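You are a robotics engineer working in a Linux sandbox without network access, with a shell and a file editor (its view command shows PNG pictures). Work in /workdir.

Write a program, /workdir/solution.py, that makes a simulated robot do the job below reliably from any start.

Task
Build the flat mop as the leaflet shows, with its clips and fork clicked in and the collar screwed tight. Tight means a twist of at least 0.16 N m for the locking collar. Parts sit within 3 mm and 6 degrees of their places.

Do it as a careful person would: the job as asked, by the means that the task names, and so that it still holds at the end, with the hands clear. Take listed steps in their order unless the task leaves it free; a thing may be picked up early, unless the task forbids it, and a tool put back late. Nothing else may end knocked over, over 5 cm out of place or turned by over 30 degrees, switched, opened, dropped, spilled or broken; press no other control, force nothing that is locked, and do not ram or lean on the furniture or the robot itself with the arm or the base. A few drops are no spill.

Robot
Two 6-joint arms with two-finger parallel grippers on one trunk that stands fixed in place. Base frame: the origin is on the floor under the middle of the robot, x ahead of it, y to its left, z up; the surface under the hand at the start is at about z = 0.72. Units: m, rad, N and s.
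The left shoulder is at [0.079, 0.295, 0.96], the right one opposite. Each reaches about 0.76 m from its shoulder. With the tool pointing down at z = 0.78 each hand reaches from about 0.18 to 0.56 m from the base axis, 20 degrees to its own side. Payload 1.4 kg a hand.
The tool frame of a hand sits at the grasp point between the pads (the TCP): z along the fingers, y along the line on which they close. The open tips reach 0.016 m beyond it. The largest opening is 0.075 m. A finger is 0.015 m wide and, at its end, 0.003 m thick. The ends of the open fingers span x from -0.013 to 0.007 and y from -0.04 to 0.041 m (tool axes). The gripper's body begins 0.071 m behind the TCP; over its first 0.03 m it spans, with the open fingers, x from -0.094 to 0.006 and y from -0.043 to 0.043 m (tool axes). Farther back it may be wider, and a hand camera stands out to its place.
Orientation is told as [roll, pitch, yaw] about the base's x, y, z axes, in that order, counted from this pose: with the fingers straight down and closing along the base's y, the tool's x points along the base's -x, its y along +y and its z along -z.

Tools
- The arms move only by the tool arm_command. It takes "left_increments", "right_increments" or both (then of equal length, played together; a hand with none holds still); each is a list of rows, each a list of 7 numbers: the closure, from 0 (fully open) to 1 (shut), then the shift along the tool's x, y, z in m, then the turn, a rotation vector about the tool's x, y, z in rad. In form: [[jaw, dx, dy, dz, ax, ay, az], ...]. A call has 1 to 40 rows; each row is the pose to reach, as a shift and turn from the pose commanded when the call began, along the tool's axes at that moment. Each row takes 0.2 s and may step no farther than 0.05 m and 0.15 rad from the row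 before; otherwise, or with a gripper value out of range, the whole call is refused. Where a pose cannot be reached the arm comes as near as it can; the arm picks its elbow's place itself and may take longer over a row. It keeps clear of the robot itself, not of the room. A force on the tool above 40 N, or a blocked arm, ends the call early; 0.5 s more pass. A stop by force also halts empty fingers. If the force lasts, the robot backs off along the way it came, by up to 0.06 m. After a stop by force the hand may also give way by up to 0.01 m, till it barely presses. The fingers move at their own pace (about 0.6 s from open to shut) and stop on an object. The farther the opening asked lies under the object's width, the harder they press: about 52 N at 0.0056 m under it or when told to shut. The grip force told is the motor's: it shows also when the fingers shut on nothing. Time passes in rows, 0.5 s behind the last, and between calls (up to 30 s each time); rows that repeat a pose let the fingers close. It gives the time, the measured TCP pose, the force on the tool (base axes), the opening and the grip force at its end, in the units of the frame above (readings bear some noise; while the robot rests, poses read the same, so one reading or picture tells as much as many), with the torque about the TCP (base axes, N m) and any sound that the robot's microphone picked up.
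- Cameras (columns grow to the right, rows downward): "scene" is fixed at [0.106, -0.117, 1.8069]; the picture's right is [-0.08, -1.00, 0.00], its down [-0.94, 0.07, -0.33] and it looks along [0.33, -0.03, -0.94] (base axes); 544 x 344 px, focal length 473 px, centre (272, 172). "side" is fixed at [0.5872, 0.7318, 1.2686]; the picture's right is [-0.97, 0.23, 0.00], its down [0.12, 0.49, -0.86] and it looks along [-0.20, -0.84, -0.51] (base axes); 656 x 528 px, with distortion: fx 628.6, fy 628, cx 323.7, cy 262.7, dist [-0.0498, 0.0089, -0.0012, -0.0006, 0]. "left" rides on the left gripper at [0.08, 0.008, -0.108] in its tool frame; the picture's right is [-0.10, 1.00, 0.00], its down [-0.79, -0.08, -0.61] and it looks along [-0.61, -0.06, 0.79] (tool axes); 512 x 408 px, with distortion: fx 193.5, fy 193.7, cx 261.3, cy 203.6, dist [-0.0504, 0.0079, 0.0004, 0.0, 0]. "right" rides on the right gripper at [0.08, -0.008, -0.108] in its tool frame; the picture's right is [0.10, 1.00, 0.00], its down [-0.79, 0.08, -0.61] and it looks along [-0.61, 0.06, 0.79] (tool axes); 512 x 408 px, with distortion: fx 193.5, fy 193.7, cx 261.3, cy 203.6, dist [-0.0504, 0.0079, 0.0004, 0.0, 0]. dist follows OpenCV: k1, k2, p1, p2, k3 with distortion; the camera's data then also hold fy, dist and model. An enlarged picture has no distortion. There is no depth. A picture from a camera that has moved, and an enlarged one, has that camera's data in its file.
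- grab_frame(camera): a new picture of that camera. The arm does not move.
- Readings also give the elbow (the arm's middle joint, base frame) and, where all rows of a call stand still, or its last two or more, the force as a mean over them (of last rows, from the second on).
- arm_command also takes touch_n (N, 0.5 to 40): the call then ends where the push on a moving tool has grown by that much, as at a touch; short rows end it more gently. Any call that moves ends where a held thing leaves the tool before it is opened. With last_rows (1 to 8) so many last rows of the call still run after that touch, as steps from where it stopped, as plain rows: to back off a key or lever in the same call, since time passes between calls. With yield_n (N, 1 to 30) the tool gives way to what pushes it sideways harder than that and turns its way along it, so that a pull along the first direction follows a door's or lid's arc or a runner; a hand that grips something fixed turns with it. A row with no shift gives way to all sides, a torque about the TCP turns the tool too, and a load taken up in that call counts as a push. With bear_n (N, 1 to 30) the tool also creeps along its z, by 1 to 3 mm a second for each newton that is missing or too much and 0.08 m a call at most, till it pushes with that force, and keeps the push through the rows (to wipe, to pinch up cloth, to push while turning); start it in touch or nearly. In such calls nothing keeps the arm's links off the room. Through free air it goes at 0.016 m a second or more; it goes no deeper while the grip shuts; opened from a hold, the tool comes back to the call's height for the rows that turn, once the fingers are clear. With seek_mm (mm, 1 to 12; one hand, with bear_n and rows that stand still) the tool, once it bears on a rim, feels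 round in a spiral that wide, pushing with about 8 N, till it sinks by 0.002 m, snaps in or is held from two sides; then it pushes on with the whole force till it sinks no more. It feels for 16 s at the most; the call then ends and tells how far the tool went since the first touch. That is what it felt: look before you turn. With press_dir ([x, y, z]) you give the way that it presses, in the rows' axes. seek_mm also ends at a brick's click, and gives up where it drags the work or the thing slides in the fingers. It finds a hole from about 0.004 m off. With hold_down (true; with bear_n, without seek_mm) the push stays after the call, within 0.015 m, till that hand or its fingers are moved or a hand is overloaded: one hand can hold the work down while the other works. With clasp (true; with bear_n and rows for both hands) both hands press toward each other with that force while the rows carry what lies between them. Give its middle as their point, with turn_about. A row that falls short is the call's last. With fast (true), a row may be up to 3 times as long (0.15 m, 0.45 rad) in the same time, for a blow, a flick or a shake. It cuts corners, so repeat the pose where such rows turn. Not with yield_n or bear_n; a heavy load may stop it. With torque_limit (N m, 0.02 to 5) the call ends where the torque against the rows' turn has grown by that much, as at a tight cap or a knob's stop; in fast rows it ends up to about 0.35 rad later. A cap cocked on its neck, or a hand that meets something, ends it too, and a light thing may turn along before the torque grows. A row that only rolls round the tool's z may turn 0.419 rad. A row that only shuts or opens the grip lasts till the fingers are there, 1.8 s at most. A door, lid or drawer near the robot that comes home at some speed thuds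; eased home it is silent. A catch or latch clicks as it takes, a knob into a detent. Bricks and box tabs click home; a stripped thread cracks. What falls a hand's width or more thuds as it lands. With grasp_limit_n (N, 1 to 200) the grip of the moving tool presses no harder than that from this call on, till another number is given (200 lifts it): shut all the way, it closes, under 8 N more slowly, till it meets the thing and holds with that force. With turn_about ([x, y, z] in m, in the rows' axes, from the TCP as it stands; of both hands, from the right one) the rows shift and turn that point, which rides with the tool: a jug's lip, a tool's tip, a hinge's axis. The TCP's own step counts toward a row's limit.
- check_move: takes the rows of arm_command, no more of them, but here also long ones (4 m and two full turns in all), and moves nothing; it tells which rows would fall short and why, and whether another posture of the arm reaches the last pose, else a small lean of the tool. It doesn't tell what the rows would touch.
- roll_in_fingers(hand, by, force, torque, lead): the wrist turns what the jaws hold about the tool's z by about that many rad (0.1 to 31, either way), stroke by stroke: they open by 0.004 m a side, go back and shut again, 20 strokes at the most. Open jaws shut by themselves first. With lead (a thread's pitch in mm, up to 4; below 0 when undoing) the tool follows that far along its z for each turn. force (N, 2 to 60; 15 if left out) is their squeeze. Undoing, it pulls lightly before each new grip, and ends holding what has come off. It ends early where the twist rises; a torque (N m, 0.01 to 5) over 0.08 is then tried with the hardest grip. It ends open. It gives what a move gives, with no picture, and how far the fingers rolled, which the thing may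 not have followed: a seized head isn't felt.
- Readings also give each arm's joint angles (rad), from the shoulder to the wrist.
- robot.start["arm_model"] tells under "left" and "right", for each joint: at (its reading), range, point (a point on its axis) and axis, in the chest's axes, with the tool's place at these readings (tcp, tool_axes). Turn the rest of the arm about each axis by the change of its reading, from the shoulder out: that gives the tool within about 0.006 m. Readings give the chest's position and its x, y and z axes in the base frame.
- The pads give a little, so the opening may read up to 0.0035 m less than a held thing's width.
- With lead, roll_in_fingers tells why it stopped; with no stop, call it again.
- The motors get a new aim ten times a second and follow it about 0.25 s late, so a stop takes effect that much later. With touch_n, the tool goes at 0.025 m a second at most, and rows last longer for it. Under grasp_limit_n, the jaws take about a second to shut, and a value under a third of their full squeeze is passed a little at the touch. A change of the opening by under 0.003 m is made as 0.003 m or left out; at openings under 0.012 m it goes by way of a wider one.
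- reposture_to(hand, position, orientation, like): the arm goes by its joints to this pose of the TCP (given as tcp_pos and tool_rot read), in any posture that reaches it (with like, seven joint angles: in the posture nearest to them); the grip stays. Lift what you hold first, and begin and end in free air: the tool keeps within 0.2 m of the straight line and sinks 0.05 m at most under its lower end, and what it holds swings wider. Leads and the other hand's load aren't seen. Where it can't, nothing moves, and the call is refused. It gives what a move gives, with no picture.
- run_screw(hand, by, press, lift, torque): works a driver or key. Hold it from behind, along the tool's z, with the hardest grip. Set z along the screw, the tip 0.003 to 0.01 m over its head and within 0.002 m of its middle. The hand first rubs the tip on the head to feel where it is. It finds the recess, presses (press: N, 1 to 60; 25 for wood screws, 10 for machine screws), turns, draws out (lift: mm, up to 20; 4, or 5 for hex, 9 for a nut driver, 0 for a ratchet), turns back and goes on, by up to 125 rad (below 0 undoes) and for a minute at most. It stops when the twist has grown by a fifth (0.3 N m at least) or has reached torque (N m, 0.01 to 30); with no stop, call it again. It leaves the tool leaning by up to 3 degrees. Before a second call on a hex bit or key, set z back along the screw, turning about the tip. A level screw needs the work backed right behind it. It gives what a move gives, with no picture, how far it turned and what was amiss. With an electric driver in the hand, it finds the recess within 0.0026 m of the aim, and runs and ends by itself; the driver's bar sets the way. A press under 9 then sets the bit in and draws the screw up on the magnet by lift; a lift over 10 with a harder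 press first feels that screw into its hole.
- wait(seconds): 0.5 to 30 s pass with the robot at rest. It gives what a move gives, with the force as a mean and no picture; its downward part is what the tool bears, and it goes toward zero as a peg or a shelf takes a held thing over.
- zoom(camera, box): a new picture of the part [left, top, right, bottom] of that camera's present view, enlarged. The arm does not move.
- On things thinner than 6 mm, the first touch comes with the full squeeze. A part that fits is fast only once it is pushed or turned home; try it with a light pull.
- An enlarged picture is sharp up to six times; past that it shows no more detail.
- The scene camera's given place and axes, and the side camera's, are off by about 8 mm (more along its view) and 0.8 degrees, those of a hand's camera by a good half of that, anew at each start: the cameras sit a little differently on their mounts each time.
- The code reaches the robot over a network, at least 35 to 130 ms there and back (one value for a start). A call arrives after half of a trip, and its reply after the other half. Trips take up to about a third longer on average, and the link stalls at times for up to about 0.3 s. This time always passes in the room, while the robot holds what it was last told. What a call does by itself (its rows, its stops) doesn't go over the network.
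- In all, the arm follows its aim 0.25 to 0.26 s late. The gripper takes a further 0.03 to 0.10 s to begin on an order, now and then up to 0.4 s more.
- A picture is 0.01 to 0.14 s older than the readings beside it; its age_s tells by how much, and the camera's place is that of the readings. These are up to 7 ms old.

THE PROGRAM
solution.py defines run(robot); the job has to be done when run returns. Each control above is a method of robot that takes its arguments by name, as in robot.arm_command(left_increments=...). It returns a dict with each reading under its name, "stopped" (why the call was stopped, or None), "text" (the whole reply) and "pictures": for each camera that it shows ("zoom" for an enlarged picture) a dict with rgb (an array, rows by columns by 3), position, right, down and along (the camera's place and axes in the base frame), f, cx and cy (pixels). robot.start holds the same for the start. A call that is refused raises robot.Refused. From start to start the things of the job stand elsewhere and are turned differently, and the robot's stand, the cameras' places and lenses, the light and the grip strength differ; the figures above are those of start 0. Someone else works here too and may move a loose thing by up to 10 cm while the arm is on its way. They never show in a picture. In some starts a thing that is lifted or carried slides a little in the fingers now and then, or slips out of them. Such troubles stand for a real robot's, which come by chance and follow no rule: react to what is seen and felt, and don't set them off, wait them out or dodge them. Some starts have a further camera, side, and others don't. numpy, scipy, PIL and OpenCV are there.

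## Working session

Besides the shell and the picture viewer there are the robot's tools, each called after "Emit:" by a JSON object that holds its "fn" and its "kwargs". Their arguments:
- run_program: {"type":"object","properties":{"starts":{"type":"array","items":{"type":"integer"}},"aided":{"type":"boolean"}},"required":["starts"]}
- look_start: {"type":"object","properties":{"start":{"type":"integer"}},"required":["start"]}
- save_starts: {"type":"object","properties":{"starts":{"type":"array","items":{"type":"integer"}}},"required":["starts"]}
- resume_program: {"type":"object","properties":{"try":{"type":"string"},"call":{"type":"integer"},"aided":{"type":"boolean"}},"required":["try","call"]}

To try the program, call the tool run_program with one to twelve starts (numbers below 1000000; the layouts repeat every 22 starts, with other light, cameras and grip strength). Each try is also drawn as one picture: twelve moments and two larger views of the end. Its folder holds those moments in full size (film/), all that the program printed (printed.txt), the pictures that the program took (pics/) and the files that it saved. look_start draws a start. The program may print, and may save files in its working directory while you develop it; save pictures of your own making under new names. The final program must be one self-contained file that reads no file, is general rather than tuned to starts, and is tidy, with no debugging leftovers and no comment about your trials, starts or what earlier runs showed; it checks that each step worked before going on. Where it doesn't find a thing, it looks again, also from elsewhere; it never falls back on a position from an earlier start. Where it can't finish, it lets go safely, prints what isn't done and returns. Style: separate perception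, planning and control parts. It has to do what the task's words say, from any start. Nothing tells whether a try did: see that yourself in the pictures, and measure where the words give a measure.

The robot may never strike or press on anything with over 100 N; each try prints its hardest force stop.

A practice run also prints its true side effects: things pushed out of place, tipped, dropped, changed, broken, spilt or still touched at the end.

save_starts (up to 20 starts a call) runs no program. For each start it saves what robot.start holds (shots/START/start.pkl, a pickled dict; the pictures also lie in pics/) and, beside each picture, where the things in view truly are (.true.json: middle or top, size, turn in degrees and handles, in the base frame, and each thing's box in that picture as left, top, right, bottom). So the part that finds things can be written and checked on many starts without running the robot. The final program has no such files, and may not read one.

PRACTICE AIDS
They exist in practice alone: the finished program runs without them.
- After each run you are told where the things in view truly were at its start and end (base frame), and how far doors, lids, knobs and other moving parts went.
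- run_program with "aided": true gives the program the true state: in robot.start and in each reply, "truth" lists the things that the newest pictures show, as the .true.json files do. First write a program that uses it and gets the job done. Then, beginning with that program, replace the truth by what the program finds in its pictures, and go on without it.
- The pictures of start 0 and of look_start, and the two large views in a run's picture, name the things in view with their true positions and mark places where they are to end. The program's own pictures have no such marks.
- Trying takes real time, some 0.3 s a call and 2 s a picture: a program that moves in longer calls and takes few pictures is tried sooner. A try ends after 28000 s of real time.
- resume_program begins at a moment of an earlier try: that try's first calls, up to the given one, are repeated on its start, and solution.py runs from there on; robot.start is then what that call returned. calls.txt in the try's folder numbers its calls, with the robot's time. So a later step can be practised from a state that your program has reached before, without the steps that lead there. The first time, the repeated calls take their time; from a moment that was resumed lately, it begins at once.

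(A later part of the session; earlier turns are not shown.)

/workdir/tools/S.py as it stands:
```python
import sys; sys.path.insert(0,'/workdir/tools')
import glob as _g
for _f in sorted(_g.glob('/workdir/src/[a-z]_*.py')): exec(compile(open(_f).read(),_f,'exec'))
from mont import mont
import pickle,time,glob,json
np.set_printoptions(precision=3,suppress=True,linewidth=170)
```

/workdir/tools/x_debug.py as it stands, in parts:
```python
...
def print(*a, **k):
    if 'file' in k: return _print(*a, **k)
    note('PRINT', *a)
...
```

```bash
cd /workdir; cat src/j_fitter.py src/k_screw.py
```

```text
# =============================================================================
# Control: fitting the parts
# =============================================================================

SNAPPING = CLIP, FORK
HOPS = [mm((0, 0), (1.4, 0), (-1.4, 0)), mm((0, 0), (2.8, 0), (-2.8, 0), (0, 1.3), (0, -1.3)),
        mm((1.4, 1.3), (-1.4, -1.3), (1.4, -1.3), (-1.4, 1.3))]


@dataclass
class Fitting:
    """A part that has been let go in its seat: whether it clicked, and whether it has been found to be home."""
    step: Step
    visit: Visit
    clicked: bool
    secured: bool = False


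class Fitter(Worker):
    """Puts parts into their seats."""

    def __init__(self, robot):
        super().__init__(robot)
        self.last = None

    def lacking(self, step, seat):
        """How far the held part still has to go to a seat's pose, by the arm's readings."""
        return (seat - self.arms[self.load.hand].tool @ self.load.pose)[:3, 3] @ seat[:3, :3] @ step.way

    def advance(self, step, seat, depth, pace=0.003):
        """Moves the held part along its way till it should have entered that deep; gives how deep it has."""
        arm, way = self.arms[self.load.hand], seat[:3, :3] @ step.way
        arm.slide(shift((self.lacking(step, seat) - step.depth + depth) * way) @ arm.tool, pace)
        return step.depth - self.lacking(step, seat)

    def line_up(self, step, visit, tolerance=0.55 * MM):
        """Brings the held part by sight to just before its seat; gives the seat's pose and the approach."""
        arm, before, seat = self.arms[visit.hand], shift(-(step.depth + HOVER) * step.way), visit.pose
        tip = step.way * (step.kind.hull.corners @ step.way).max()
        way = seat[:3, :3] @ step.way
        target = shift(-6 * MM * way) @ seat @ before @ inv(self.load.pose)
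        self.go(arm.hand, shift(-0.008 * way) @ target)
        approach, planned = Approach(arm, target, way), self.load.gripped
        for attempt in range(5):
            approach.settle(target, 0.45 * MM if attempt else np.inf, apply(self.load.pose, tip))
            close_up = self.check_load(also=[apply(seat @ before, tip) + 0.012 * way])
            plate = sight_plate(self.cameras, self.world, arm.hand, 0 if attempt else 0.01, [close_up], self.load)
            part = arm.tool @ self.load.pose
            seat = step.kind.twin_near(plate @ visit.station.seat, part)
            target = seat @ before @ inv(self.load.pose)
            miss = apply(inv(seat @ before) @ part, tip) - tip
            aside, lean = np.linalg.norm(np.cross(miss, step.way)), np.linalg.norm(gap(part, seat)[3:])
            note("line", attempt, miss * 1000, gap(part, seat)[3:] / DEG)
            home = step.kind.twin_near(self.world.plate @ visit.station.seat, part) @ inv(self.load.pose)
            if self.load.gripped is not planned and not self.space(arm.hand).admits(home, self.load.width):
                raise Trouble(f"the {step.kind.name} has slid too far in the fingers")
            if aside < tolerance * (1 + attempt / 4) and lean < 1.5 * DEG and abs(miss @ step.way) < 2 * MM:
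                break
        return seat, approach

    def line_up_collar(self, step, visit):
        """Brings the collar over the tube, whose top it would hide from there and is so seen from beside it."""
        arm, before = self.arms[visit.hand], shift((step.depth + HOVER) * Z)
        top = apply(self.world.plate @ TUBE_SEAT, TUBE_LENGTH * Z)
        look = beside(self.space(arm.hand), visit.pose @ before @ inv(self.load.pose), self.load, top)
        self.go(arm.hand, shift(0.01 * Z) @ look)
        approach = Approach(arm, look, -Z)
        approach.settle(look)
        view = self.check_load(also=[top - 0.04 * Z, *around(top, 0.015)])
        plate = self.world.plate
        with suppress(Trouble):
            plate = sight_plate(self.cameras, self.world, arm.hand, 0.01, (), self.load)
        view.camera = self.cameras.pose(arm.hand)
        tube = sight_tube(view, plate @ TUBE_SEAT, Thing(COLLAR, arm.tool @ self.load.pose).solids)
        seat = COLLAR.twin_near(tube @ inv(TUBE_SEAT) @ COLLAR_SEAT, visit.pose)
        target = seat @ before @ inv(self.load.pose)
        arm.slide(shift(0.008 * Z) @ target)
        approach.settle(target, 0.5 * MM)
        return seat, approach

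    def probe(self, step, seat):
        """Tells whether the held part goes into the opening that it stands before."""
        arm, way = self.arms[self.load.hand], seat[:3, :3] @ step.way
        for depth in mm(15, 30, 41, 53) if step.kind is COLLAR else mm(12):
            entered = self.advance(step, seat, depth)
            note("IN", step.kind.name, "entered", entered * 1000, "of", depth * 1000, arm.push)
            if entered < depth - 5 * MM and step.kind is not PIN:
                arm.exert(4 * way, apply(arm.tool, PADS))
                entered = step.depth - self.lacking(step, seat)
                note("  nudged", entered * 1000, arm.push)
            if entered < depth - 6.5 * MM:
                return False
        return True

    def enter(self, step, visit):
        """Feels for the opening: a part that lands on the rim is lifted and tried a little aside. Gives the seat."""
        arm = self.arms[visit.hand]
        for hops in HOPS:
            seat, approach = (self.line_up_collar if step.kind is COLLAR else self.line_up)(step, visit)
            start = arm.tool
            sideways = np.c_[unit(np.cross(start[:3, 1], approach.way)), start[:3, 1]]
            for hop in hops:
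                if hop.any():
                    note("hop", hop * 1000)
                    approach.settle(shift(sideways @ hop) @ start, 0.5 * MM)
                with arm.way_back():
                    if self.probe(step, seat):
                        return seat
                arm.relax()
                arm.slide(shift(-0.004 * approach.way) @ start, 0.004)
            self.world.calibration.loosen_plate(2 * MM)
        raise Trouble(f"the {step.kind.name} does not go in")

    def lower_socket(self, step, seat):
        """Lowers the socket to the fork's floor, past the low walls on which it may land."""
        arm = self.arms[self.load.hand]
        start, lacks = arm.tool, []
        for aside in mm(0, 2.5, -2.5, 4.5, -4.5, 0):
            if lacks:
                arm.slide(shift(aside * seat[:3, 1]) @ start, 0.003)
            self.advance(step, seat, step.depth + 2 * MM)
            arm.exert(-5 * Z, apply(arm.tool, PADS))
            lacks.append(self.lacking(step, seat))
            note("LACK", aside * 1000, lacks[-1] * 1000, arm.push)
            arm.relax()
            if lacks[-1] < max(2.3 * MM, lacks[0] - 3.5 * MM):
                break

    def bear(self, arm, point, forces):
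        """Presses down harder and harder till there is a click."""
        for force in forces:
            if arm.clicked() or not arm.exert(-force * Z, apply(arm.tool, point)):
                break
            note("PRESS", force, apply(arm.tool, point) * 1000, arm.push, arm.heard)
        arm.relax()

    def press(self, step, seat, short=0.0):
        """Pushes a part that lies that far short of its seat home with the fingertips; gives the hand and if it clicked."""
        visit = plan_press(self.world, step, seat)
        arm, on_plate = self.arms[visit.hand], inv(self.world.plate) @ visit.tool
        way = visit.pose[:3, :3] @ step.way
        self.park(other_hand(arm.hand))
        arm.open_to(visit.grasp.width)
        self.go(arm.hand, shift(0.025 * Z - (short + 0.015) * way) @ visit.tool)
        approach = Approach(arm, visit.tool, way)
        approach.settle(shift(0.012 * Z - (short + 0.013) * way) @ visit.tool)
        tool = sight_plate(self.cameras, self.world, arm.hand, 0.01) @ on_plate
        approach.settle(shift(-(short + 0.012) * way) @ tool, 1 * MM)
        arm.heard = []
        with arm.way_back():
            arm.slide(shift(4 * MM * way) @ tool, 0.003)
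            note("pushed", gap(tool, arm.tool)[:3] * 1000, arm.push)
            if step.kind is not PIN:
                self.bear(arm, FINGER_REACH * Z, (8, 16, 22, 28, 34))
        arm.slide(shift(-0.025 * way) @ arm.tool, 0.008)
        return arm.hand, arm.clicked()

    def push_in(self, step, seat):
        """Takes the held part from the opening to the end of its way."""
        arm, way = self.arms[self.load.hand], seat[:3, :3] @ step.way
        if step.kind is SOCKET:
            return self.lower_socket(step, seat)
        if self.lacking(step, seat) > 2 * MM:
            self.advance(step, seat, *((step.depth - 0.02, 0.005) if step.kind is COLLAR else (step.depth + 2 * MM,)))
        note("LACK", self.lacking(step, seat) * 1000, arm.push)
        if step.kind in SNAPPING:
            return self.bear(arm, PADS, (9, 14, 18))
        arm.exert((2 if step.kind is PIN else 5) * way, apply(arm.tool, PADS))
        note("LACK", self.lacking(step, seat) * 1000, arm.push, arm.heard)
        arm.relax()

    def insert(self, step, visit):
        """Takes the held part to its seat, pushes it in and lets it go."""
        arm = self.arms[visit.hand]
        arm.heard = []
        seat = self.enter(step, visit)
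        try:
            self.push_in(step, seat)
        except Trouble as trouble:
            print(f"While the {step.kind.name} went in, {trouble}.")
            arm.relax()
        self.world.built.append((step.kind, visit.station.seat))
        self.last = Fitting(step, visit, step.kind in SNAPPING and arm.clicked())
        self.let_go()

    def inspect(self, step, seat, hand=None, looks=3):
        """A fitted part's pose in its seat's frame, as a hand sees it from where it is or from elsewhere; or None."""
        world = self.world
        for _ in range(looks):
            hand = hand or self.look_at(apply(world.plate @ seat, step.kind.middle), (0.16, 0.2, 0.25, 0.3, 0.36, 0.45))
            world.calibration.loosen_plate(3 * MM)
            plate = sight_plate(self.cameras, world, hand, 0.02)
            corners = apply(plate @ seat, step.kind.hull.corners)
            view = self.cameras.look(hand, np.vstack([around(corner, 0.012) for corner in corners]))
            others = [Thing(kind, plate @ at) for kind, at in [(PLATE, np.eye(4))] + world.built if at is not seat]
            blockers = [solid for thing in others + world.loose + [world.stand] for solid in thing.solids]
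            fit = sight_seated(view, step, plate @ seat, blockers)
            _seated(view, step, plate @ seat, fit, blockers)
            if fit.score > 0.35:
                return inv(plate @ seat) @ fit.pose
            hand = None
        return None

    def square_pin(self, visit):
        """Pinches the pin's head once more, which turns it flat."""
        arm, tool = self.arms[visit.hand], visit.station.seat @ visit.grasp.tool
        self.park(other_hand(arm.hand))
        arm.open_to(visit.grasp.width + FINGER_GAP)
        hover = self.world.plate @ tool @ shift(-0.03 * Z)
        self.go(arm.hand, hover)
        approach = Approach(arm, hover, hover[:3, 2])
        approach.settle(hover)
        tool = sight_plate(self.cameras, self.world, arm.hand, 0.01) @ tool
        approach.settle(tool @ shift(-0.012 * Z), 0.6 * MM)
        with arm.way_back(visit.grasp.width + FINGER_GAP):
            arm.slide(tool, 0.004)
            arm.open_to(0)
            arm.open_to(visit.grasp.width + FINGER_GAP * 0.8)
        arm.slide(arm.tool @ shift(-STAND_OFF * Z), 0.008)

    def finish(self, fitting, off):
        """Gives a part that lies so in its seat what it still needs; gives the hand that did it, or None."""
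        step, visit = fitting.step, fitting.visit
        short = -off[:3, 3] @ step.way
        if step.kind in SNAPPING and not fitting.clicked:
            hand, fitting.clicked = self.press(step, visit.station.seat, max(short, 0))
            return hand
        if step.kind is PIN and (short > 1.8 * MM or abs(wrap(rotvec(off[:3, :3])[0], np.pi / 2)) > 4 * DEG):
            if short > 1.8 * MM:
                self.press(step, visit.station.seat, short)
            self.square_pin(visit)
            return visit.hand
        return None

    def secure(self, hand=None):
        """Sees to it that the part fitted last is home. One that can't be got there counts as loose again."""
        world, fitting = self.world, self.last
        step, seat = fitting.step, fitting.visit.station.seat
        for attempt in range(4):
            off = self.inspect(step, seat, hand, 1 if fitting.clicked else 3)
            helper = off is not None and attempt < 3 and self.finish(fitting, off)
            if not helper:
                break
            hand = helper
        no_socket = step.kind is PIN and self.inspect(STEP_OF[SOCKET], SOCKET_SEAT, hand) is None
        fitting.secured = not no_socket and (fitting.clicked or off is not None and -off[:3, 3] @ step.way < step.slack)
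        if fitting.secured:
            return
        del world.built[-1 - no_socket:]
        self.last, T = None, world.plate @ seat
        if off is None:
            raise Trouble(f"the {step.kind.name} is not in its seat")
        part = Thing(step.kind, T @ off, out=-(step.depth + off[:3, 3] @ step.way + 0.01) * T[:3, :3] @ step.way)
        world.loose.append(part)
        if no_socket:
            self.pick(plan_pick(world, None, part), part)
            raise Trouble("the socket has fallen out of the fork")
# =============================================================================
# Control: screwing the collar tight
# =============================================================================

SCREW_PRESS, TWIST_RISING, TWIST_AIM, MOST_TURNS = 5.0, 0.09, 0.225, 6


class Screwing:
    """Strokes of one hand round the tube. The first is made in the air, to learn what the aims must lead by.

    The torque read during the free strokes is the joints' friction; what comes on top of it is the collar's twist.
    """

    def __init__(self, worker):
        self.worker, self.world = worker, worker.world
        self.collar = COLLAR_SEAT @ shift(5 * MM * Z)
        hand, self.orbit = plan_orbit(self.world, self.world.plate @ self.collar)
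        self.arm, self.leads, self.friction = worker.arms[hand], [], []
        self.approach = None

    def sight(self):
        """The tool's poses along the stroke, after a look at the plate."""
        self.world.calibration.loosen_plate(2 * MM)
        return sight_plate(self.worker.cameras, self.world, self.arm.hand, 0.01) @ self.collar @ self.orbit

    def rehearse(self):
        arm, tools = self.arm, self.world.plate @ self.collar @ self.orbit
        self.worker.park(other_hand(arm.hand))
        arm.open_to(COLLAR_WIDTH + FINGER_GAP + 8 * MM)
        self.worker.go(arm.hand, tools[0] @ shift(-0.04 * Z))
        tools = self.sight()
        arm.slide(tools[0], 0.006)
        self.approach = Approach(arm, tools[0], tools[1, :3, 3] - tools[0, :3, 3])
        self.approach.settle(tools[0], 1 * MM)
        self.leads = [self.approach.leads[-1]]
        for tool in tools[1:]:
            aim = arm.posture(tool) + np.mean(self.leads[-2:], axis=0)
            arm.play([forward(arm.hand, aim)] * 3)
            self.leads.append(aim - arm.posture())
        sight_plate(self.worker.cameras, self.world, arm.hand, 0.01)
        self.turn_back(tools)

    def turn_back(self, tools):
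        self.arm.follow([self.arm.posture(tool) for tool in (*tools[::-4], tools[0])])

    def stroke(self):
        """Grips the collar, turns it as far as the hand can and lets it go; gives the last twist felt."""
        arm, tools = self.arm, self.sight()
        self.approach.settle(tools[0], 0.8 * MM)
        centre, marks = apply(tools[0], PADS), np.arange(len(tools))
        aims = np.array([q + lead + give(arm.hand, q, centre, -SCREW_PRESS * Z)
                         for q, lead in zip(map(arm.posture, tools), self.leads)])
        friction = np.convolve(np.pad(np.mean(self.friction, axis=0), 2, "edge"), np.ones(5) / 5, "valid") if self.friction else None
        arm.heard, torques, twists, at = [], [], [0.0], 0.0
        try:
            arm.open_to(0)
            if abs(arm.width + 1.5 * MM - COLLAR_WIDTH) > 3 * MM:
                raise Trouble("the fingers missed the collar")
            arm.follow([aims[0]], 0.3)
            while at < marks[-1] - 0.01 and np.mean(twists[-3:]) < TWIST_AIM and not arm.heard:
                at = min(at + (1 / 3 if max(twists[-2:]) > TWIST_RISING or at < 0.9 else 1), marks[-1])
                arm.play([forward(arm.hand, [np.interp(at, marks, column) for column in aims.T])] * 4)
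                lever = np.cross(arm.tool[:3, 3] - centre, arm.read("wrist_force"))
                torques.append((at, arm.read("torque")[2] + lever[2]))
                twists.append(0.0 if friction is None else torques[-1][1] - np.interp(at, marks, friction))
                _turned(self, at, torques[-1][1], twists[-1], centre)
            if arm.heard and not arm.clicked():
                arm.relax()
                self.worker.bear(arm, PADS, (8, 14, 18))
        finally:
            arm.relax()
            arm.open_to(COLLAR_WIDTH + FINGER_GAP)
        if max(np.convolve(twists, np.ones(3) / 3)) < TWIST_RISING:
            self.friction.append(np.interp(marks, *np.transpose(torques)))
        self.turn_back(tools[:int(at) + 1])
        return max(np.mean(twists[-3:]), TWIST_AIM * bool(arm.heard))

    def run(self):
        """Turns the collar till it is tight."""
        self.rehearse()
        try:
            for _ in range(int(MOST_TURNS * 60 / (len(self.orbit) - 1)) + 1):
                if self.stroke() >= TWIST_AIM:
                    return
            raise Trouble("the collar does not get tight")
        finally:
            self.arm.slide(self.arm.tool @ shift(-0.045 * Z), 0.006)
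```

```bash
cd /workdir; cat src/l_main.py tools/x_debug.py tools/x_pin.py tools/mk.sh tools/tr.sh tools/lg.sh tools/ed.py
```

```text
def note(*a): pass
# =============================================================================
# Control: the whole job
# =============================================================================

MOST_TROUBLES = 10


class Builder(Fitter):
    """Works through the leaflet's steps, and takes up again what went wrong."""

    def __init__(self, robot):
        super().__init__(robot)
        self.awake = self.tight = self.done = False

    def missing(self):
        """The kinds of the parts that should lie loose."""
        kinds = [step.kind for step in STEPS[len(self.world.built):]]
        if self.load:
            kinds.remove(self.load.kind)
        return kinds

    @staticmethod
    def purpose(step, kind, T):
        """The step, if a part that lies so is to be taken for it. A socket that has fallen is first stood up."""
        return step if kind is step.kind and (kind is not SOCKET or T[2, 2] > 0.9) else None

    def choose(self, step):
        """The visit that takes the next part for a step, or else one that is in its way; and that part."""
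        world = self.world
        things = sorted((thing for thing in world.loose if thing.kind is step.kind), key=lambda thing: -thing.score)
        if not things:
            raise Trouble(f"no {step.kind.name} is in sight")
        for closely, thing in itertools.product((False, True), things):
            if closely:
                self.examine(thing)
            with suppress(Trouble):
                return plan_pick(world, self.purpose(step, thing.kind, thing.pose), thing), thing
        other = plan_clearing(world, self.purpose(step, things[0].kind, things[0].pose), things[0])
        return plan_pick(world, None, other), other

    def bring(self, step):
        """Brings a part to its seat, with as many new grips as that needs."""
        for _ in range(12):
            if self.load is None and not self.pick(*self.choose(step)):
                continue
            visit = plan_place(self.world, self.purpose(step, self.load.kind, self.load.lay), self.load)
            if visit.station.seat is not None:
                checkpoint(self, "holding")
                self.insert(step, visit)
                return self.secure(visit.hand)
            self.put_down(visit)
        raise Trouble(f"the {step.kind.name} does not get to its seat")

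    def proceed(self):
        """Does the next thing that is due."""
        if not self.awake:
            self.wake()
            self.awake = True
            self.survey(self.missing())
        elif self.last and not self.last.secured:
            self.secure()
        elif len(self.world.built) < len(STEPS):
            checkpoint(self, f"step {len(self.world.built)}")
            self.bring(STEPS[len(self.world.built)])
        elif not self.tight:
            checkpoint(self, "screw")
            Screwing(self).run()
            self.tight = True
        else:
            self.review()
            self.park(*HANDS)
            self.done = True

    def review(self):
        """Makes sure that the collar is down and that the pin has stayed in."""
        off = self.inspect(STEP_OF[COLLAR], COLLAR_SEAT)
        if off is None or off[2, 3] > 3.5 * MM:
            self.tight = False
            raise Trouble("the collar is not down")

    def recover(self):
        """Looks at everything anew; a part that gives trouble twice is put down, to be taken afresh."""
        if not self.holds():
            self.load = None
        if not self.awake:
            return
        self.survey(self.missing(), None)
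        if self.last and self.last.step.kind is SOCKET:
            self.last.secured = False
        if self.load:
            self.load.troubles += 1
            if self.load.troubles > 1 and self.load.kind is not TUBE:
                self.put_down(plan_place(self.world, None, self.load))

    def build(self):
        troubles, troubled = [], False
        while not self.done:
            try:
                if troubled:
                    self.recover()
                troubled = False
                self.proceed()
            except Trouble as trouble:
                print(f"Trouble: {trouble}.")
                note("TROUBLE", trouble)
                checkpoint(self, "trouble")
                troubled = True
                troubles.append(len(self.world.built))
                if troubles.count(troubles[-1]) >= MOST_TROUBLES:
                    return self.give_up()

    def give_up(self):
        """Puts down what a hand holds, parks the arms and tells what is not done."""
        if self.holds():
            with suppress(Trouble):
                self.put_down(plan_place(self.world, None, self.load))
        for hand in HANDS:
            with suppress(Trouble):
                self.park(hand)
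        left = [f"fit the {step.kind.name}" for step in STEPS[len(self.world.built):]]
        print("Not done:", ", ".join(left + ["tighten the collar"]))


def run(robot):
    Builder(robot).build()
import pickle, time, os, sys, traceback, json
np.set_printoptions(precision=2, suppress=True, linewidth=200)
_LOG = open('log.txt', 'w'); _N = [0]; _W = [None]; _TRUTH = {}; _FITS = []
def note(*a):
    print('[%d %.0fs]' % (_N[0], time.process_time()), *[('%.3f' % x if isinstance(x, float) else x) for x in a], file=_LOG, flush=True)
_call = Link.call
def _logged(self, name, **kw):
    _N[0] += 1
    r = _call(self, name, **kw)
    for t in r.get('truth', []):
        if 'size' in t: _TRUTH.setdefault(t['name'], []).append((_N[0], t))
    if name != 'zoom':
        h = 'left' if 'left_increments' in kw else 'right'
        opts = {k: v for k, v in kw.items() if 'increments' not in k}
        txt = r['text']; lines = [l for l in txt.split('\n') if not l.startswith(('left', 'right', 'time', 'chest', 'head', 'stops so'))]
        rows = kw.get(h + '_increments', [])
        if opts or r['stopped'] or len(rows) == 1 or lines:
            note('  cmd', h, len(rows), {k: (np.round(v, 2) if isinstance(v, list) else v) for k, v in opts.items()}, 'F', np.array(r[h + '_wrist_force']), 'T', np.array(r[h + '_torque']), 'w %.1f' % (r[h + '_gripper_width'] * 1000), '|', ' / '.join(lines)[:400])
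    return r
Link.call = _logged
KN={'mop plate':PLATE,'cloth clip':CLIP,'swivel fork':FORK,'handle socket':SOCKET,'pivot pin':PIN,'handle tube':TUBE,'locking collar':COLLAR,'handle stand':STAND}
def _truth(kind, middle):
    name = [n for n, k in KN.items() if k is kind]
    ts = _TRUTH.get(name[0], []) if name else []
    if not ts: return ''
    ts = [t for n, t in ts if n >= ts[-1][0] - (8 if kind is CLIP else 0)]
    t = min(ts[::-1], key=lambda t: np.linalg.norm(t['centre'] - middle))
    return 'err %s true %s yaw %s tilt %s' % (((middle - t['centre']) * 1000).round(1), t['centre'], t['yaw'], t['tilt'])
def _save(view, shape, T, txt, blockers=()):
    im = ((np.clip(view.image, 0, 255) / 255) ** 0.65 * 255).astype(np.uint8)
    e = visible_edges(shape, T, view, blockers)
    for p, w in zip(e.uv, e.weight): cv2.circle(im, (int(round(p[0])), int(round(p[1]))), 1, (0, 255, 0) if w == 1 else (255, 0, 255), -1)
    cv2.putText(im, txt, (4, 22), 0, 0.7, (255, 255, 0), 2)
    cv2.imwrite('fit_%03d_%s.jpg' % (_N[0], txt.split()[0]), im[..., ::-1])
def _plain(x):
    if isinstance(x, View): return dict(_view=cv2.imencode('.png', x.rgb)[1], camera=x.camera, f=x.f, centre=x.centre, chroma=x.table_chroma, blockers=_plain(x.blockers))
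    if isinstance(x, Solid): return dict(_solid=x.corners.astype(np.float32), planes=x.planes.astype(np.float32))
    if isinstance(x, (list, tuple)): return [_plain(y) for y in x]
    return x
_vinit = View.__init__
def _vkeep(self, rgb, *a, **k): _vinit(self, rgb, *a, **k); self.rgb = rgb
View.__init__ = _vkeep
def _record(tag, **k):
    os.makedirs('rec', exist_ok=True); pickle.dump({n: _plain(v) for n, v in k.items()}, open('rec/%03d_%s.pkl' % (_N[0], tag), 'wb'))
_fit = fit_edges
def fit_edges(shape, T, views, *a, **k):
    f = _fit(shape, T, views, *a, **k); _FITS.append((f, shape, views)); del _FITS[:-40]; return f
def _wrap(name, last=False):
    inner = globals()[name]
    def outer(*a, **k):
        del _FITS[:]
        res = None
        try:
            res = inner(*a, **k); return res
        finally:
            if _FITS:
                f, shape, views = _FITS[-1] if last else max(_FITS, key=lambda x: x[0].score)
                if name == 'sight_load':
                    _record('load', view=a[0], tool=a[1], kind=a[2].kind.name, pose=a[2].pose, gripped=a[2].gripped, width=a[2].width, blockers=a[3], result=res and res.pose, truth=_truth(a[2].kind, apply(a[1] @ a[2].pose, a[2].kind.middle)))
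                    if res is not None: f = min((x[0] for x in _FITS), key=lambda f: np.abs(inv(a[1]) @ f.pose @ shift(-PADS) @ a[2].gripped - res.pose).max())
                if name == 'sight_thing':
                    _record('thing', view=views[0], kind=a[3].kind.name, pose=a[3].pose, result=f.pose, blockers=a[1].blockers(a[3]), truth=_truth(a[3].kind, apply(f.pose, a[3].kind.middle)))
                    if res is not None: f = res
                txt = '%s %.2f %.2f n%d' % (name.split('_')[1], f.support, f.colour, f.count)
                _save(views[-1], shape, f.pose, txt)
                extra = ''
                if name == 'sight_thing': extra = a[3].kind.name + ' ' + _truth(a[3].kind, apply(f.pose, a[3].kind.middle)) + ' yaw %.1f' % np.degrees(heading(f.pose[:3, 0]))
                if name == 'sight_tube': extra = gap(a[1], f.pose)[3:] / DEG; _record('tube', view=a[0], foot=a[1], blockers=a[2])
                if name == 'fit_plate': extra = _truth(PLATE, apply(f.pose, PLATE.middle)) + ' yaw %.1f' % np.degrees(heading(f.pose[:3, 0]))
                if name == 'sight_load': extra = gap(a[1] @ shift(PADS), f.pose); extra = str(np.r_[extra[:3] @ a[1][:3, :3] * 1000, extra[3:] @ a[1][:3, :3] / DEG]) + ' ' + _truth(a[2].kind, apply(f.pose @ shift(-PADS) @ a[2].gripped, a[2].kind.middle))
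                note(' ', txt, extra)
    globals()[name] = outer
_wrap('sight_thing'); _wrap('sight_tube'); _wrap('fit_plate'); _wrap('sight_load'); _wrap('find_plate'); _wrap('fit_fingertips')
_first = Transfer.first_visit
def _first_logged(self, *a, **k):
    v = _first(self, *a, **k)
    note('plan', ','.join(u.hand[0] + '%d' % (np.degrees(np.arccos(-u.tool[2, 2].clip(-1, 1))) * np.sign(-u.tool[2, 0])) for u in self.chain), 'cost', float(self.total), 'at', v.tool[:3, 3], 'crooked' * (v.station.cost > 0), 'spare %.0f' % (1000 * self.spaces[0].calibration.posture(v.hand, v.tool)[1]))
    return v
Transfer.first_visit = _first_logged
_survey = Worker.survey
def _survey_logged(self, *a, **k):
    try: return _survey(self, *a, **k)
    finally:
        for t in self.world.loose + [self.world.stand, self.world.leaflet]:
            if t: note('  found', t.kind.name, t.score, t.middle, _truth(t.kind, t.middle))
        note('  wall', self.world.wall)
Worker.survey = _survey_logged
_KINDS = [PLATE, LEAFLET, STAND, CLIP, FORK, SOCKET, PIN, TUBE, COLLAR]
def checkpoint(w, tag):
    wd = w.world; th = lambda t: t and (_KINDS.index(t.kind), t.pose, t.score, t.out)
    seats = [s for st in STEPS for s in st.seats]
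    d = dict(n=_N[0], state=wd.calibration.state, spread=wd.calibration.spread, built=[(_KINDS.index(k), [i for i, s in enumerate(seats) if s is T][0]) for k, T in wd.built],
             loose=[th(t) for t in wd.loose], stand=th(wd.stand), leaflet=th(wd.leaflet), bare=wd.bare, wall=wd.wall, mounts=w.cameras.mounts, chromas=w.cameras.chromas,
             lenses={k: dict(v, rgb=np.zeros(v['rgb'].shape, bool)) for k, v in w.cameras.lenses.items()}, closure={h: a.closure for h, a in w.arms.items()}, aim={h: a.aim for h, a in w.arms.items()},
             load=w.load and (w.load.hand, _KINDS.index(w.load.kind), w.load.width, w.load.lay, w.load.pose, w.load.gripped), last=w.last and (STEPS.index(w.last.step), w.last.visit.hand, w.last.visit.grasp.tool, w.last.visit.grasp.width, w.last.clicked, w.last.secured))
    import gzip; pickle.dump(d, gzip.open('ck_%03d.pkl' % _N[0], 'wb')); note('CHECKPOINT', tag)
def restore(robot, path):
    import gzip; d = pickle.load(gzip.open(path)); robot.start['pictures'] = d['lenses']; w = globals().get('Builder', Fitter)(robot); wd = w.world; _N[0] = d['n']
    th = lambda t: t and Thing(_KINDS[t[0]], *t[1:], *([0.06 * Z] * (len(t) == 3 and _KINDS[t[0]] is TUBE))); seats = [s for st in STEPS for s in st.seats]
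    wd.calibration.state, wd.calibration.spread = d['state'], d['spread']; wd.built = [(_KINDS[k], seats[i]) for k, i in d['built']]
    wd.loose = [th(t) for t in d['loose']]; wd.stand, wd.leaflet, wd.bare, wd.wall = th(d['stand']), th(d['leaflet']), d['bare'], d['wall']
    w.cameras.mounts, w.cameras.chromas = d['mounts'], d['chromas']
    for h, a in w.arms.items(): a.closure = d['closure'][h]; a.aim = d.get('aim', {}).get(h, a.aim)
    l = d['load']
    if l: w.load = Load(l[0], _KINDS[l[1]], l[2], *([np.eye(4)] * (len(l) == 5)), *l[3:])
    l = d.get('last')
    if l and wd.built: w.last = Fitting(STEPS[l[0]], Visit(l[1], Station(None, None, wd.built[-1][1]), None, Grasp(l[2], l[3])), l[4], l[5])
    w.awake = True
    return w
def guarded(f):
    def run(robot):
        try: f(robot)
        except Exception as e:
            note(traceback.format_exc()[-1500:]); _print('ended:', repr(e)[:150])
        note('END')
    return run

def _seated(view, step, T, fit, others):
    _save(view, step.kind.shape, fit.pose, 'seated %.2f' % fit.score, others); _record('seated', view=view, kind=step.kind.name, T=T, result=fit.pose, blockers=others)
    note("SEATED", step.kind.name, gap(np.eye(4), inv(T) @ fit.pose) * np.r_[[1000] * 3, [1 / DEG] * 3], fit.score, _truth(step.kind, apply(T, step.kind.middle)))
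def _turned(s, at, torque, twist, centre):
    d = {KN.get(t['name']): t for t in s.arm.link.readings.get('truth', [])}
    note('  t %.1f %.3f tw %.3f' % (at, torque, twist), 'F', s.arm.push, 'off', (apply(s.arm.tool, PADS) - centre) * 1000, ' '.join('%s %s' % (k.name[:2], d[k]['yaw']) for k in (COLLAR, SOCKET, FORK, PLATE) if k in d), d[COLLAR]['centre'][2] if COLLAR in d else '')
_print = print
def print(*a, **k):
    if 'file' in k: return _print(*a, **k)
    note('PRINT', *a)
_search = search
def search(kind, views, *a, **k):
    r = _search(kind, views, *a, **k); note('  search', kind.name, np.array([t.score for t in r])); return r
_tiles = Cameras.tiles
def _tiles_logged(self, name, *a):
    v = _tiles(self, name, *a); _record('tiles', views=v, name=name); return v
Cameras.tiles = _tiles_logged
@guarded
def run(robot):
    w = restore(robot, '/workdir/runs/027_start10/ck_407.pkl')
    step = STEP_OF[PIN]; visit = plan_place(w.world, step, w.load); arm = w.arms[visit.hand]
    def tr():
        d = {KN.get(t['name']): t for t in arm.link.readings.get('truth', [])}
        return ' '.join('%s %s t%s' % (k.name[:2], d[k]['centre'], d[k]['tilt']) for k in (PIN, PLATE) if k in d)
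    for limit, offs in ((200, (0, 1, 2, -1, -2)), (5, (2, -2, 0))):
        arm.play([arm.aim] * 2, grasp_limit_n=limit)
        note('GRIP', arm.read('gripper_force'), arm.width * 1000)
        seat, approach = w.line_up(step, visit); start = arm.tool
        for dz in offs:
            approach.settle(shift(dz * MM * Z) @ start, 0.4 * MM)
            s0 = arm.tool
            for depth in mm(6, 15):
                e = w.advance(step, seat, depth)
                note('EXP', limit, 'dz', dz, 'entered %.1f of %.0f' % (e * 1000, depth * 1000), 'off', (arm.tool - start)[:3, 3] @ seat[:3, :3] * 1000, 'F', arm.push @ seat[:3, :3], tr())
                if e < depth - 4.5 * MM: break
            arm.relax(); arm.slide(shift(-0.004 * approach.way) @ s0, 0.004)
            if limit < 100: seat, approach = w.line_up(step, visit); start = arm.tool
#!/bin/bash
# tools/mk.sh [checkpoint]  -> debug build
cd /workdir
cat > tools/x_full.py <<F
@guarded
def run(robot):
    w = restore(robot, '/workdir/runs/$1') if robot.start['time'] > 1 else Builder(robot)
    ${2:-w.build()}
F
python tools/build.py tools/x_debug.py tools/x_full.py
cd /tmp && python -c "
import sys; sys.path.insert(0,'/workdir'); import solution"
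#!/bin/bash
# troubles per run
for d in /workdir/runs/$1_*; do echo "== $(basename $d) $(grep -c 'CHECKPOINT step' $d/log.txt) steps; $(tail -1 $d/log.txt)"; grep "TROUBLE\|Error" $d/log.txt | sed 's/ [0-9]*s\] TROUBLE/]/' | cut -c1-130 | awk '{k=$0; sub(/^\[[0-9]*\] /,"",k); if (k!=p) printf "%s%s", (NR>1?"\n":""), $0; else printf " +"; p=k} END {print ""}' | head -${2:-8}; done
#!/bin/bash
# log lines of run $1 from call $2 to $3 (pattern to drop: $4)
awk -v a=$2 -v b=$3 '{n=$1; gsub(/\[/,"",n); if ($1 ~ /^\[/) c=n+0; if (c>=a && c<=b) print}' /workdir/runs/$1/log.txt | sed "s,head pan.*1.042.,,; s,. stops so far: [0-9]*. the hardest at [0-9]* N,," | grep -v "${4:-settle\|cmd .*| $\|CHECKPOINT\|PRINT}" | sed 's/ [0-9]*s\]/]/; s/  */ /g; s/\[ /[/g; s/ \]/]/g' | cut -c1-${5:-175}
import re
def sub(f, old, new, n=1):
    p='/workdir/src/'+f+'.py' if '/' not in f else '/workdir/'+f; s=open(p).read()
    assert s.count(old)>=1, ('missing', f, old[:70])
    assert n!=1 or s.count(old)==1, ('ambiguous', f, old[:70])
    open(p,'w').write(s.replace(old,new))
def define(f, name, new, indent=0):
    """replace a def/class (with its body) by new text"""
    p='/workdir/src/'+f+'.py' if '/' not in f else '/workdir/'+f; L=open(p).read().split('\n'); pre=' '*indent
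    idx=[i for i,l in enumerate(L) if re.match(pre+r'(def|class) '+name+r'\b',l)]
    assert len(idx)==1,(f,name,idx)
    i=idx[0]; j=i+1
    while j<len(L) and (not L[j].strip() or L[j].startswith(pre+' ')): j+=1
    while not L[j-1].strip(): j-=1
    if not new.strip():
        while j<len(L) and not L[j].strip(): j+=1
        L[i:j]=[]
    else: L[i:j]=new.strip('\n').split('\n')
    open(p,'w').write('\n'.join(L))
```

```bash
cd /workdir; for d in runs/02[0-7]_*; do if grep -q "IN pin" $d/log.txt 2>/dev/null; then echo "== $d"; grep -B0 "IN pin\|hop\|line [0-9]\|LACK\|SEATED pin\|plan " $d/log.txt | awk '/IN pin/{print prev2; print prev; print; f=1; prev=""; prev2=""; next} {if (f && /LACK|SEATED pin/) print; else {prev2=prev; prev=$0; if (/plan/) f=0}}' | grep -v '^$' | cut -c1-150 | head -24; fi; done
```

```text
== runs/025_start3
--
[344 43s] line 3 [ 0.07 -0.28  0.22] [ 0.16 -0.29  0.14]
[345 44s] IN pin entered 12.849 of 12.000 [ 1.6 -1.9  0.9]
[346 44s] LACK -0.772 [ 2.1 -1.9  1.2]
[347 44s] LACK -1.638 [ 3.3 -1.  -1. ] []
[352 44s] SEATED pin [-0.95  0.33 -1.42 -1.64 -1.1   0.35] 0.654 err [12.4  4.1  0.4] true [0.392, -0.066, 0.762] yaw -157.0 tilt 2
== runs/025_start5
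[347 47s] line 1 [ 0.86  0.09 -0.11] [-0.19 -0.05  0.21]
--
[348 47s] IN pin entered 2.109 of 12.000 [ 4.5  1.5 -5. ]
[350 47s] hop [1.4 0. ]
--
[354 47s] IN pin entered 1.189 of 12.000 [ 2.2 -0.6 -1.1]
[356 47s] hop [-1.4  0. ]
--
[359 47s] IN pin entered 12.695 of 12.000 [ 1.   1.2 -0. ]
[360 47s] LACK 0.663 [ 2.8  0.8 -1.6]
[361 47s] LACK -0.575 [0.8 0.6 0.2] []
[366 48s] SEATED pin [-0.76  0.1  -1.06  6.66 -0.23  1.04] 0.833 err [2.4 0.8 0.3] true [0.397, -0.111, 0.762] yaw -167.0 tilt 7
[380 49s] SEATED pin [-1.2  -0.27 -0.26 -0.78 -0.04  0.65] 0.885 err [1.3 0.9 0.1] true [0.398, -0.111, 0.762] yaw -167.0 tilt 2
== runs/025_start6
--
[516 93s] line 2 [-0.21 -0.39  0.05] [0.37 0.98 0.04]
[517 93s] IN pin entered 11.806 of 12.000 [-1.1 -2.   0.5]
[518 93s] LACK -0.198 [-1.  -1.   0.4]
[519 93s] LACK -1.495 [-0.9 -2.5 -0.1] []
[524 94s] SEATED pin [ 1.4  -0.07 -0.25  3.16  0.09  0.57] 0.683 err [-6.5  3.6 -0.6] true [0.38, -0.104, 0.762] yaw 94.0 tilt 12
== runs/026_start2
--
[414 38s] line 1 [ 0.09  0.12 -0.02] [-0.11 -0.17  0.39]
[415 38s] IN pin entered 1.117 of 12.000 [ 3.2 -2.3 -0.5]
[417 38s] hop [1.4 0. ]
--
[420 38s] IN pin entered 0.818 of 12.000 [ 5.1 -2.  -0.2]
[422 38s] hop [-1.4  0. ]
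--
[425 38s] IN pin entered 11.385 of 12.000 [ 1.1 -1.7  0.2]
[426 38s] LACK 0.878 [ 2.9 -2.1 -0.6]
[427 38s] LACK -0.449 [-0.   1.3  0.1] []
[432 39s] SEATED pin [-1.14 -0.31 -0.83  0.48 -0.86  0.46] 0.769 err [10.9  1.2  0.2] true [0.332, -0.073, 0.762] yaw 164.0 tilt 6
== runs/027_start10
--
[414 59s] line 1 [ 0.42 -0.28  0.57] [-0.17 -0.47 -0.  ]
[415 59s] IN pin entered 1.534 of 12.000 [ 1.7  1.9 -0.3]
[417 60s] hop [1.4 0. ]
--
[420 60s] IN pin entered 8.337 of 12.000 [ 5.5  2.2 -5.5]
[421 60s] LACK -5.304 [ 0.1  1.4 -1.9]
[422 60s] LACK -8.647 [2.  0.2 0.6] []
[444 65s] SEATED pin [-26.17   0.7   -0.82  -0.12  -0.26  -0.68] 0.617 err [23.7 19.1  7.9] true [0.431, -0.165, 0.755] yaw -151.0 tilt 15
[463 66s] SEATED pin [-29.37   0.81   0.19  14.42  -0.09  -0.63] 0.299 err [24.3 16.8  7.4] true [0.431, -0.164, 0.755] yaw -153.0 tilt 14
[466 67s] SEATED pin [-6.02  0.39 -1.01 21.64  0.12  0.12] 0.110 err [22.7 16.5  7.7] true [0.431, -0.164, 0.755] yaw -153.0 tilt 14
[470 67s] SEATED pin [-21.48   0.44   0.14   2.79  -0.01  -0.07] 0.375 err [23.9 16.7  7.6] true [0.431, -0.164, 0.755] yaw -153.0 tilt 14
[490 69s] SEATED pin [-29.38   0.38   0.49   3.6   -0.09   0.2 ] 0.329 err [24.3 17.5  7.3] true [0.431, -0.165, 0.755] yaw -151.0 tilt 15
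[493 69s] SEATED pin [-0.05 -0.09 -0.48 -3.4  -0.15 -0.36] 0.055 err [24.2 19.5  6.9] true [0.431, -0.165, 0.755] yaw -151.0 tilt 15
[496 70s] SEATED pin [-27.87  -0.02   0.01 -40.29   1.33  -0.07] 0.158 err [24.  15.9  7.2] true [0.431, -0.165, 0.755] yaw -151.0 tilt 15
== runs/027_start7
--
[419 67s] line 2 [-0.67 -0.48  0.18] [-0.01  0.16  0.08]
[420 67s] IN pin entered 11.084 of 12.000 [-3.1 -1.1  0.2]
[421 67s] LACK -1.193 [-1.8 -0.7  1.5]
[422 67s] LACK -3.375 [-1.7 -0.   0.9] []
[427 67s] SEATED pin [-0.41 -0.08  0.06 -0.23  0.03  0.  ] 0.331 err [ 0.7  1.8 -0.1] true [0.418, -0.046, 0.762] yaw 0.0 tilt 3
[430 68s] SEATED pin [-0.73 -0.71 -0.85 -2.76 -1.64 -0.22] 0.880 err [1.8 0.3 0.6] true [0.418, -0.046, 0.762] yaw 0.0 tilt 3
== runs/027_start8
--
[396 61s] line 1 [0.22 0.04 0.04] [-0.02  0.01 -0.02]
[397 61s] IN pin entered 11.163 of 12.000 [ 1.2  0.4 -0.2]
[398 61s] LACK -0.620 [ 1.4  1.5 -0.2]
[399 61s] LACK -1.425 [-0.5  1.7  0.2] []
[404 61s] SEATED pin [-0.79 -0.11 -1.43  6.03 -0.82  0.14] 0.748 err [0.2 2.4 0.3] true [0.459, -0.122, 0.762] yaw -90.0 tilt 7
[420 62s] SEATED pin [-0.87 -0.31 -1.27 10.77 -0.68 -0.04] 0.770 err [0.5 0.6 0. ] true [0.459, -0.122, 0.762] yaw -90.0 tilt 12
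[435 63s] SEATED pin [-0.94 -0.14 -1.3   0.33 -0.67 -0.24] 0.845 err [0.1 1.4 0.2] true [0.459, -0.122, 0.762] yaw -89.0 tilt 3
```

```bash
cd /workdir; ls runs/028_start10/ runs/028_start10/pics | head -60; grep -n "CHECKPOINT" runs/027_start7/log.txt | tr '\n' ' ' | cut -c1-1500
```

```text
runs/028_start10/:
calls.txt
film
film.png
fit_411_load.jpg
fit_412_plate.jpg
fit_416_load.jpg
fit_417_plate.jpg
fit_456_load.jpg
fit_457_plate.jpg
fit_462_load.jpg
fit_463_plate.jpg
log.txt
pics
printed.txt
rec
solution.py

runs/028_start10/pics:
456_zoom.json
456_zoom.png
461_zoom.json
461_zoom.png
462_zoom.json
462_zoom.png
466_zoom.json
466_zoom.png
467_zoom.json
467_zoom.png
508_zoom.json
508_zoom.png
509_zoom.json
509_zoom.png
514_zoom.json
514_zoom.png
515_zoom.json
515_zoom.png
36:[53 10s] CHECKPOINT step 0 64:[81 19s] CHECKPOINT trouble 86:[94 34s] CHECKPOINT step 0 101:[107 38s] CHECKPOINT holding 124:[126 40s] CHECKPOINT step 1 136:[136 42s] CHECKPOINT holding 159:[155 44s] CHECKPOINT step 2 170:[164 45s] CHECKPOINT holding 215:[209 47s] CHECKPOINT step 3 245:[243 52s] CHECKPOINT holding 290:[285 55s] CHECKPOINT step 4 303:[297 56s] CHECKPOINT holding 349:[342 58s] CHECKPOINT step 5 361:[352 59s] CHECKPOINT holding 382:[373 61s] CHECKPOINT step 6 411:[403 65s] CHECKPOINT holding 443:[432 68s] CHECKPOINT step 7 455:[443 69s] CHECKPOINT holding 494:[474 72s] CHECKPOINT step 8 629:[615 104s] CHECKPOINT holding 663:[652 105s] CHECKPOINT screw 
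```

```bash
cd /workdir; cat tools/D.py | head -60; python - <<'E'
import cv2, numpy as np
a=[cv2.imread('/workdir/runs/028_start10/'+n) for n in ('fit_416_load.jpg','pics/466_zoom.png')]
print([x.shape for x in a])
cv2.imwrite('/workdir/view/a.png', np.hstack([cv2.resize(x,(800,640)) for x in a]))
E
```

```text
from S import *
import os
def load(run): return pickle.load(open(run+'/log.pkl','rb'))
RUNS=sorted(glob.glob('/workdir/runs/009_*')+glob.glob('/workdir/runs/010_*'))
G=lambda a,g=0.65:((np.asarray(a)/255.)**g*255).astype(np.uint8)
KN={'mop plate':PLATE,'cloth clip':CLIP,'swivel fork':FORK,'handle socket':SOCKET,'pivot pin':PIN,'handle tube':TUBE,'locking collar':COLLAR,'handle stand':STAND}
BY={k.name:k for k in KN.values()}
def campose(c): return pose(Rotation.from_matrix(np.c_[c['right'],c['down'],c['along']]).as_matrix(),c['position'])
def tpose(t):
    k=KN[t['name']]; R=rot(Z*t['yaw']*DEG)@(rot(X*np.pi/2) if t['tilt']>45 else np.eye(3)); return pose(R,t['centre']-R@k.middle)
def things(log): return [(KN[t['name']],tpose(t)) for l in log if l['tag']=='things' for t in l['things'] if t['name'] in KN]
def tchroma(log,cam):
    c=[l for l in log if l['tag']=='wide' and l['cam']==cam][0]['pic']; v=View(c['rgb'],campose(c),c['f'],(c['cx']-.5,c['cy']-.5),(0,0))
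    uv=v.project(disc(0.2,0.01)+[0.45,-0.1,0.72]); uv=uv[v.shows(uv)]; a,b=chroma(sample(v.image,uv)); return np.median(a),np.median(b)
def mkview(log,l,cam=None):
    c=l['pic']; h=l['cam']; bl=[s.moved(l['read'][h]) for s in finger_solids(l['width'][h])] if h in HANDS else []
    v=View(c['rgb'],campose(c),c['f'],(c['cx']-.5,c['cy']-.5),tchroma(log,h),bl); v.rgb=c['rgb']
    if cam is not None:
        D=cam@inv(v.camera); v.camera=cam; v.blockers=[s.moved(D) for s in v.blockers]
    return v
def overlay(v,shape,T,txt='',blockers=(),im=None,g=0.65):
    im=G(np.clip(v.image,0,255),g).copy() if im is None else im; e=visible_edges(shape,T,v,blockers)
    for p,w in zip(e.uv,e.weight): cv2.circle(im,(int(round(p[0])),int(round(p[1]))),1,(0,255,0) if w==1 else (255,0,255),-1)
    cv2.putText(im,txt,(4,24),0,0.8,(255,255,0),2); return im
def calibrated(r,log):
    pl=pickle.load(open('/tmp/plates.pkl','rb')); c=Calibration(); P=[T for k,T in things(log) if k is PLATE][0]; c.state[-3:]=P[0,3],P[1,3],heading(P[:3,0]); c.spread[-3:,-3:]=np.diag([4e-4,4e-4,.006])**2
    for i,l in enumerate(log):
        if l['tag']=='plate':
            h=l['cam']; rd=l['read'][h]; c.update(h,rd,Fit(c.tool(h,rd)@inv(rd)@pl[r,i][0],pl[r,i][1],1,1,99))
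    return c
def calview(log,l,c):
    h=l['cam']; return mkview(log,l,c.tool(h,l['read'][h])@inv(l['read'][h])@campose(l['pic'])) if h in HANDS else mkview(log,l)
def _rich(x):
    if isinstance(x,dict) and '_view' in x:
        rgb=cv2.imdecode(x['_view'],1); v=View(rgb,x['camera'],x['f'],x['centre'],x['chroma'],_rich(x['blockers'])); v.rgb=rgb; return v
    if isinstance(x,dict) and '_solid' in x: return Solid(x['_solid'].astype(float),x['planes'].astype(float))
    if isinstance(x,list): return [_rich(y) for y in x]
    return x
class Rec:
    def __init__(s,f):
        s.__dict__.update({k:_rich(v) for k,v in pickle.load(open(f,'rb')).items()}); s.file=f
        if isinstance(getattr(s,'kind',0),str): s.kind=BY[s.kind]
def recs(pat,kind=None):
    out=[]
    for f in sorted(glob.glob('/workdir/runs/'+pat)):
        if kind is None or pickle.load(open(f,'rb')).get('kind')==kind: out.append(Rec(f))
    return out
def big(v,shape,T,scale=2,g=0.55,txt=''):
    im=cv2.resize(G(v.rgb,g),None,fx=scale,fy=scale,interpolation=cv2.INTER_CUBIC); e=visible_edges(shape,T,v)
    for p,w in zip((e.uv+.5)*scale-.5,e.weight): cv2.circle(im,(int(round(p[0])),int(round(p[1]))),1,(0,255,0) if w==1 else (0,0,255),-1)
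    uv=v.project(apply(T,shape.corners))*scale; lo=np.maximum(uv.min(0)-25,0).astype(int); hi=(uv.max(0)+25).astype(int)
    im=im[lo[1]:hi[1],lo[0]:hi[0]].copy(); cv2.putText(im,txt,(4,18),0,0.55,(255,255,0),2); return im
def sheet(ims,cols,path='/workdir/view/a.png'):
    h=max(i.shape[0] for i in ims); w=max(i.shape[1] for i in ims); rows=-(-len(ims)//cols); S=np.zeros((h*rows,w*cols,3),np.uint8)
    for k,i in enumerate(ims): S[k//cols*h:k//cols*h+i.shape[0],k%cols*w:k%cols*w+i.shape[1]]=i
    cv2.imwrite(path,S[...,::-1])
_KINDS=[PLATE,LEAFLET,STAND,CLIP,FORK,SOCKET,PIN,TUBE,COLLAR]
def ckworld(path):
    import gzip; d=pickle.load(gzip.open('/workdir/runs/'+path)); c=Calibration(); w=World(c); c.state,c.spread=d['state'],d['spread']
    th=lambda t:t and Thing(_KINDS[t[0]],t[1],t[2]); seats=[s for st in STEPS for s in st.seats]
[(410, 512, 3), (410, 512, 3)]
```

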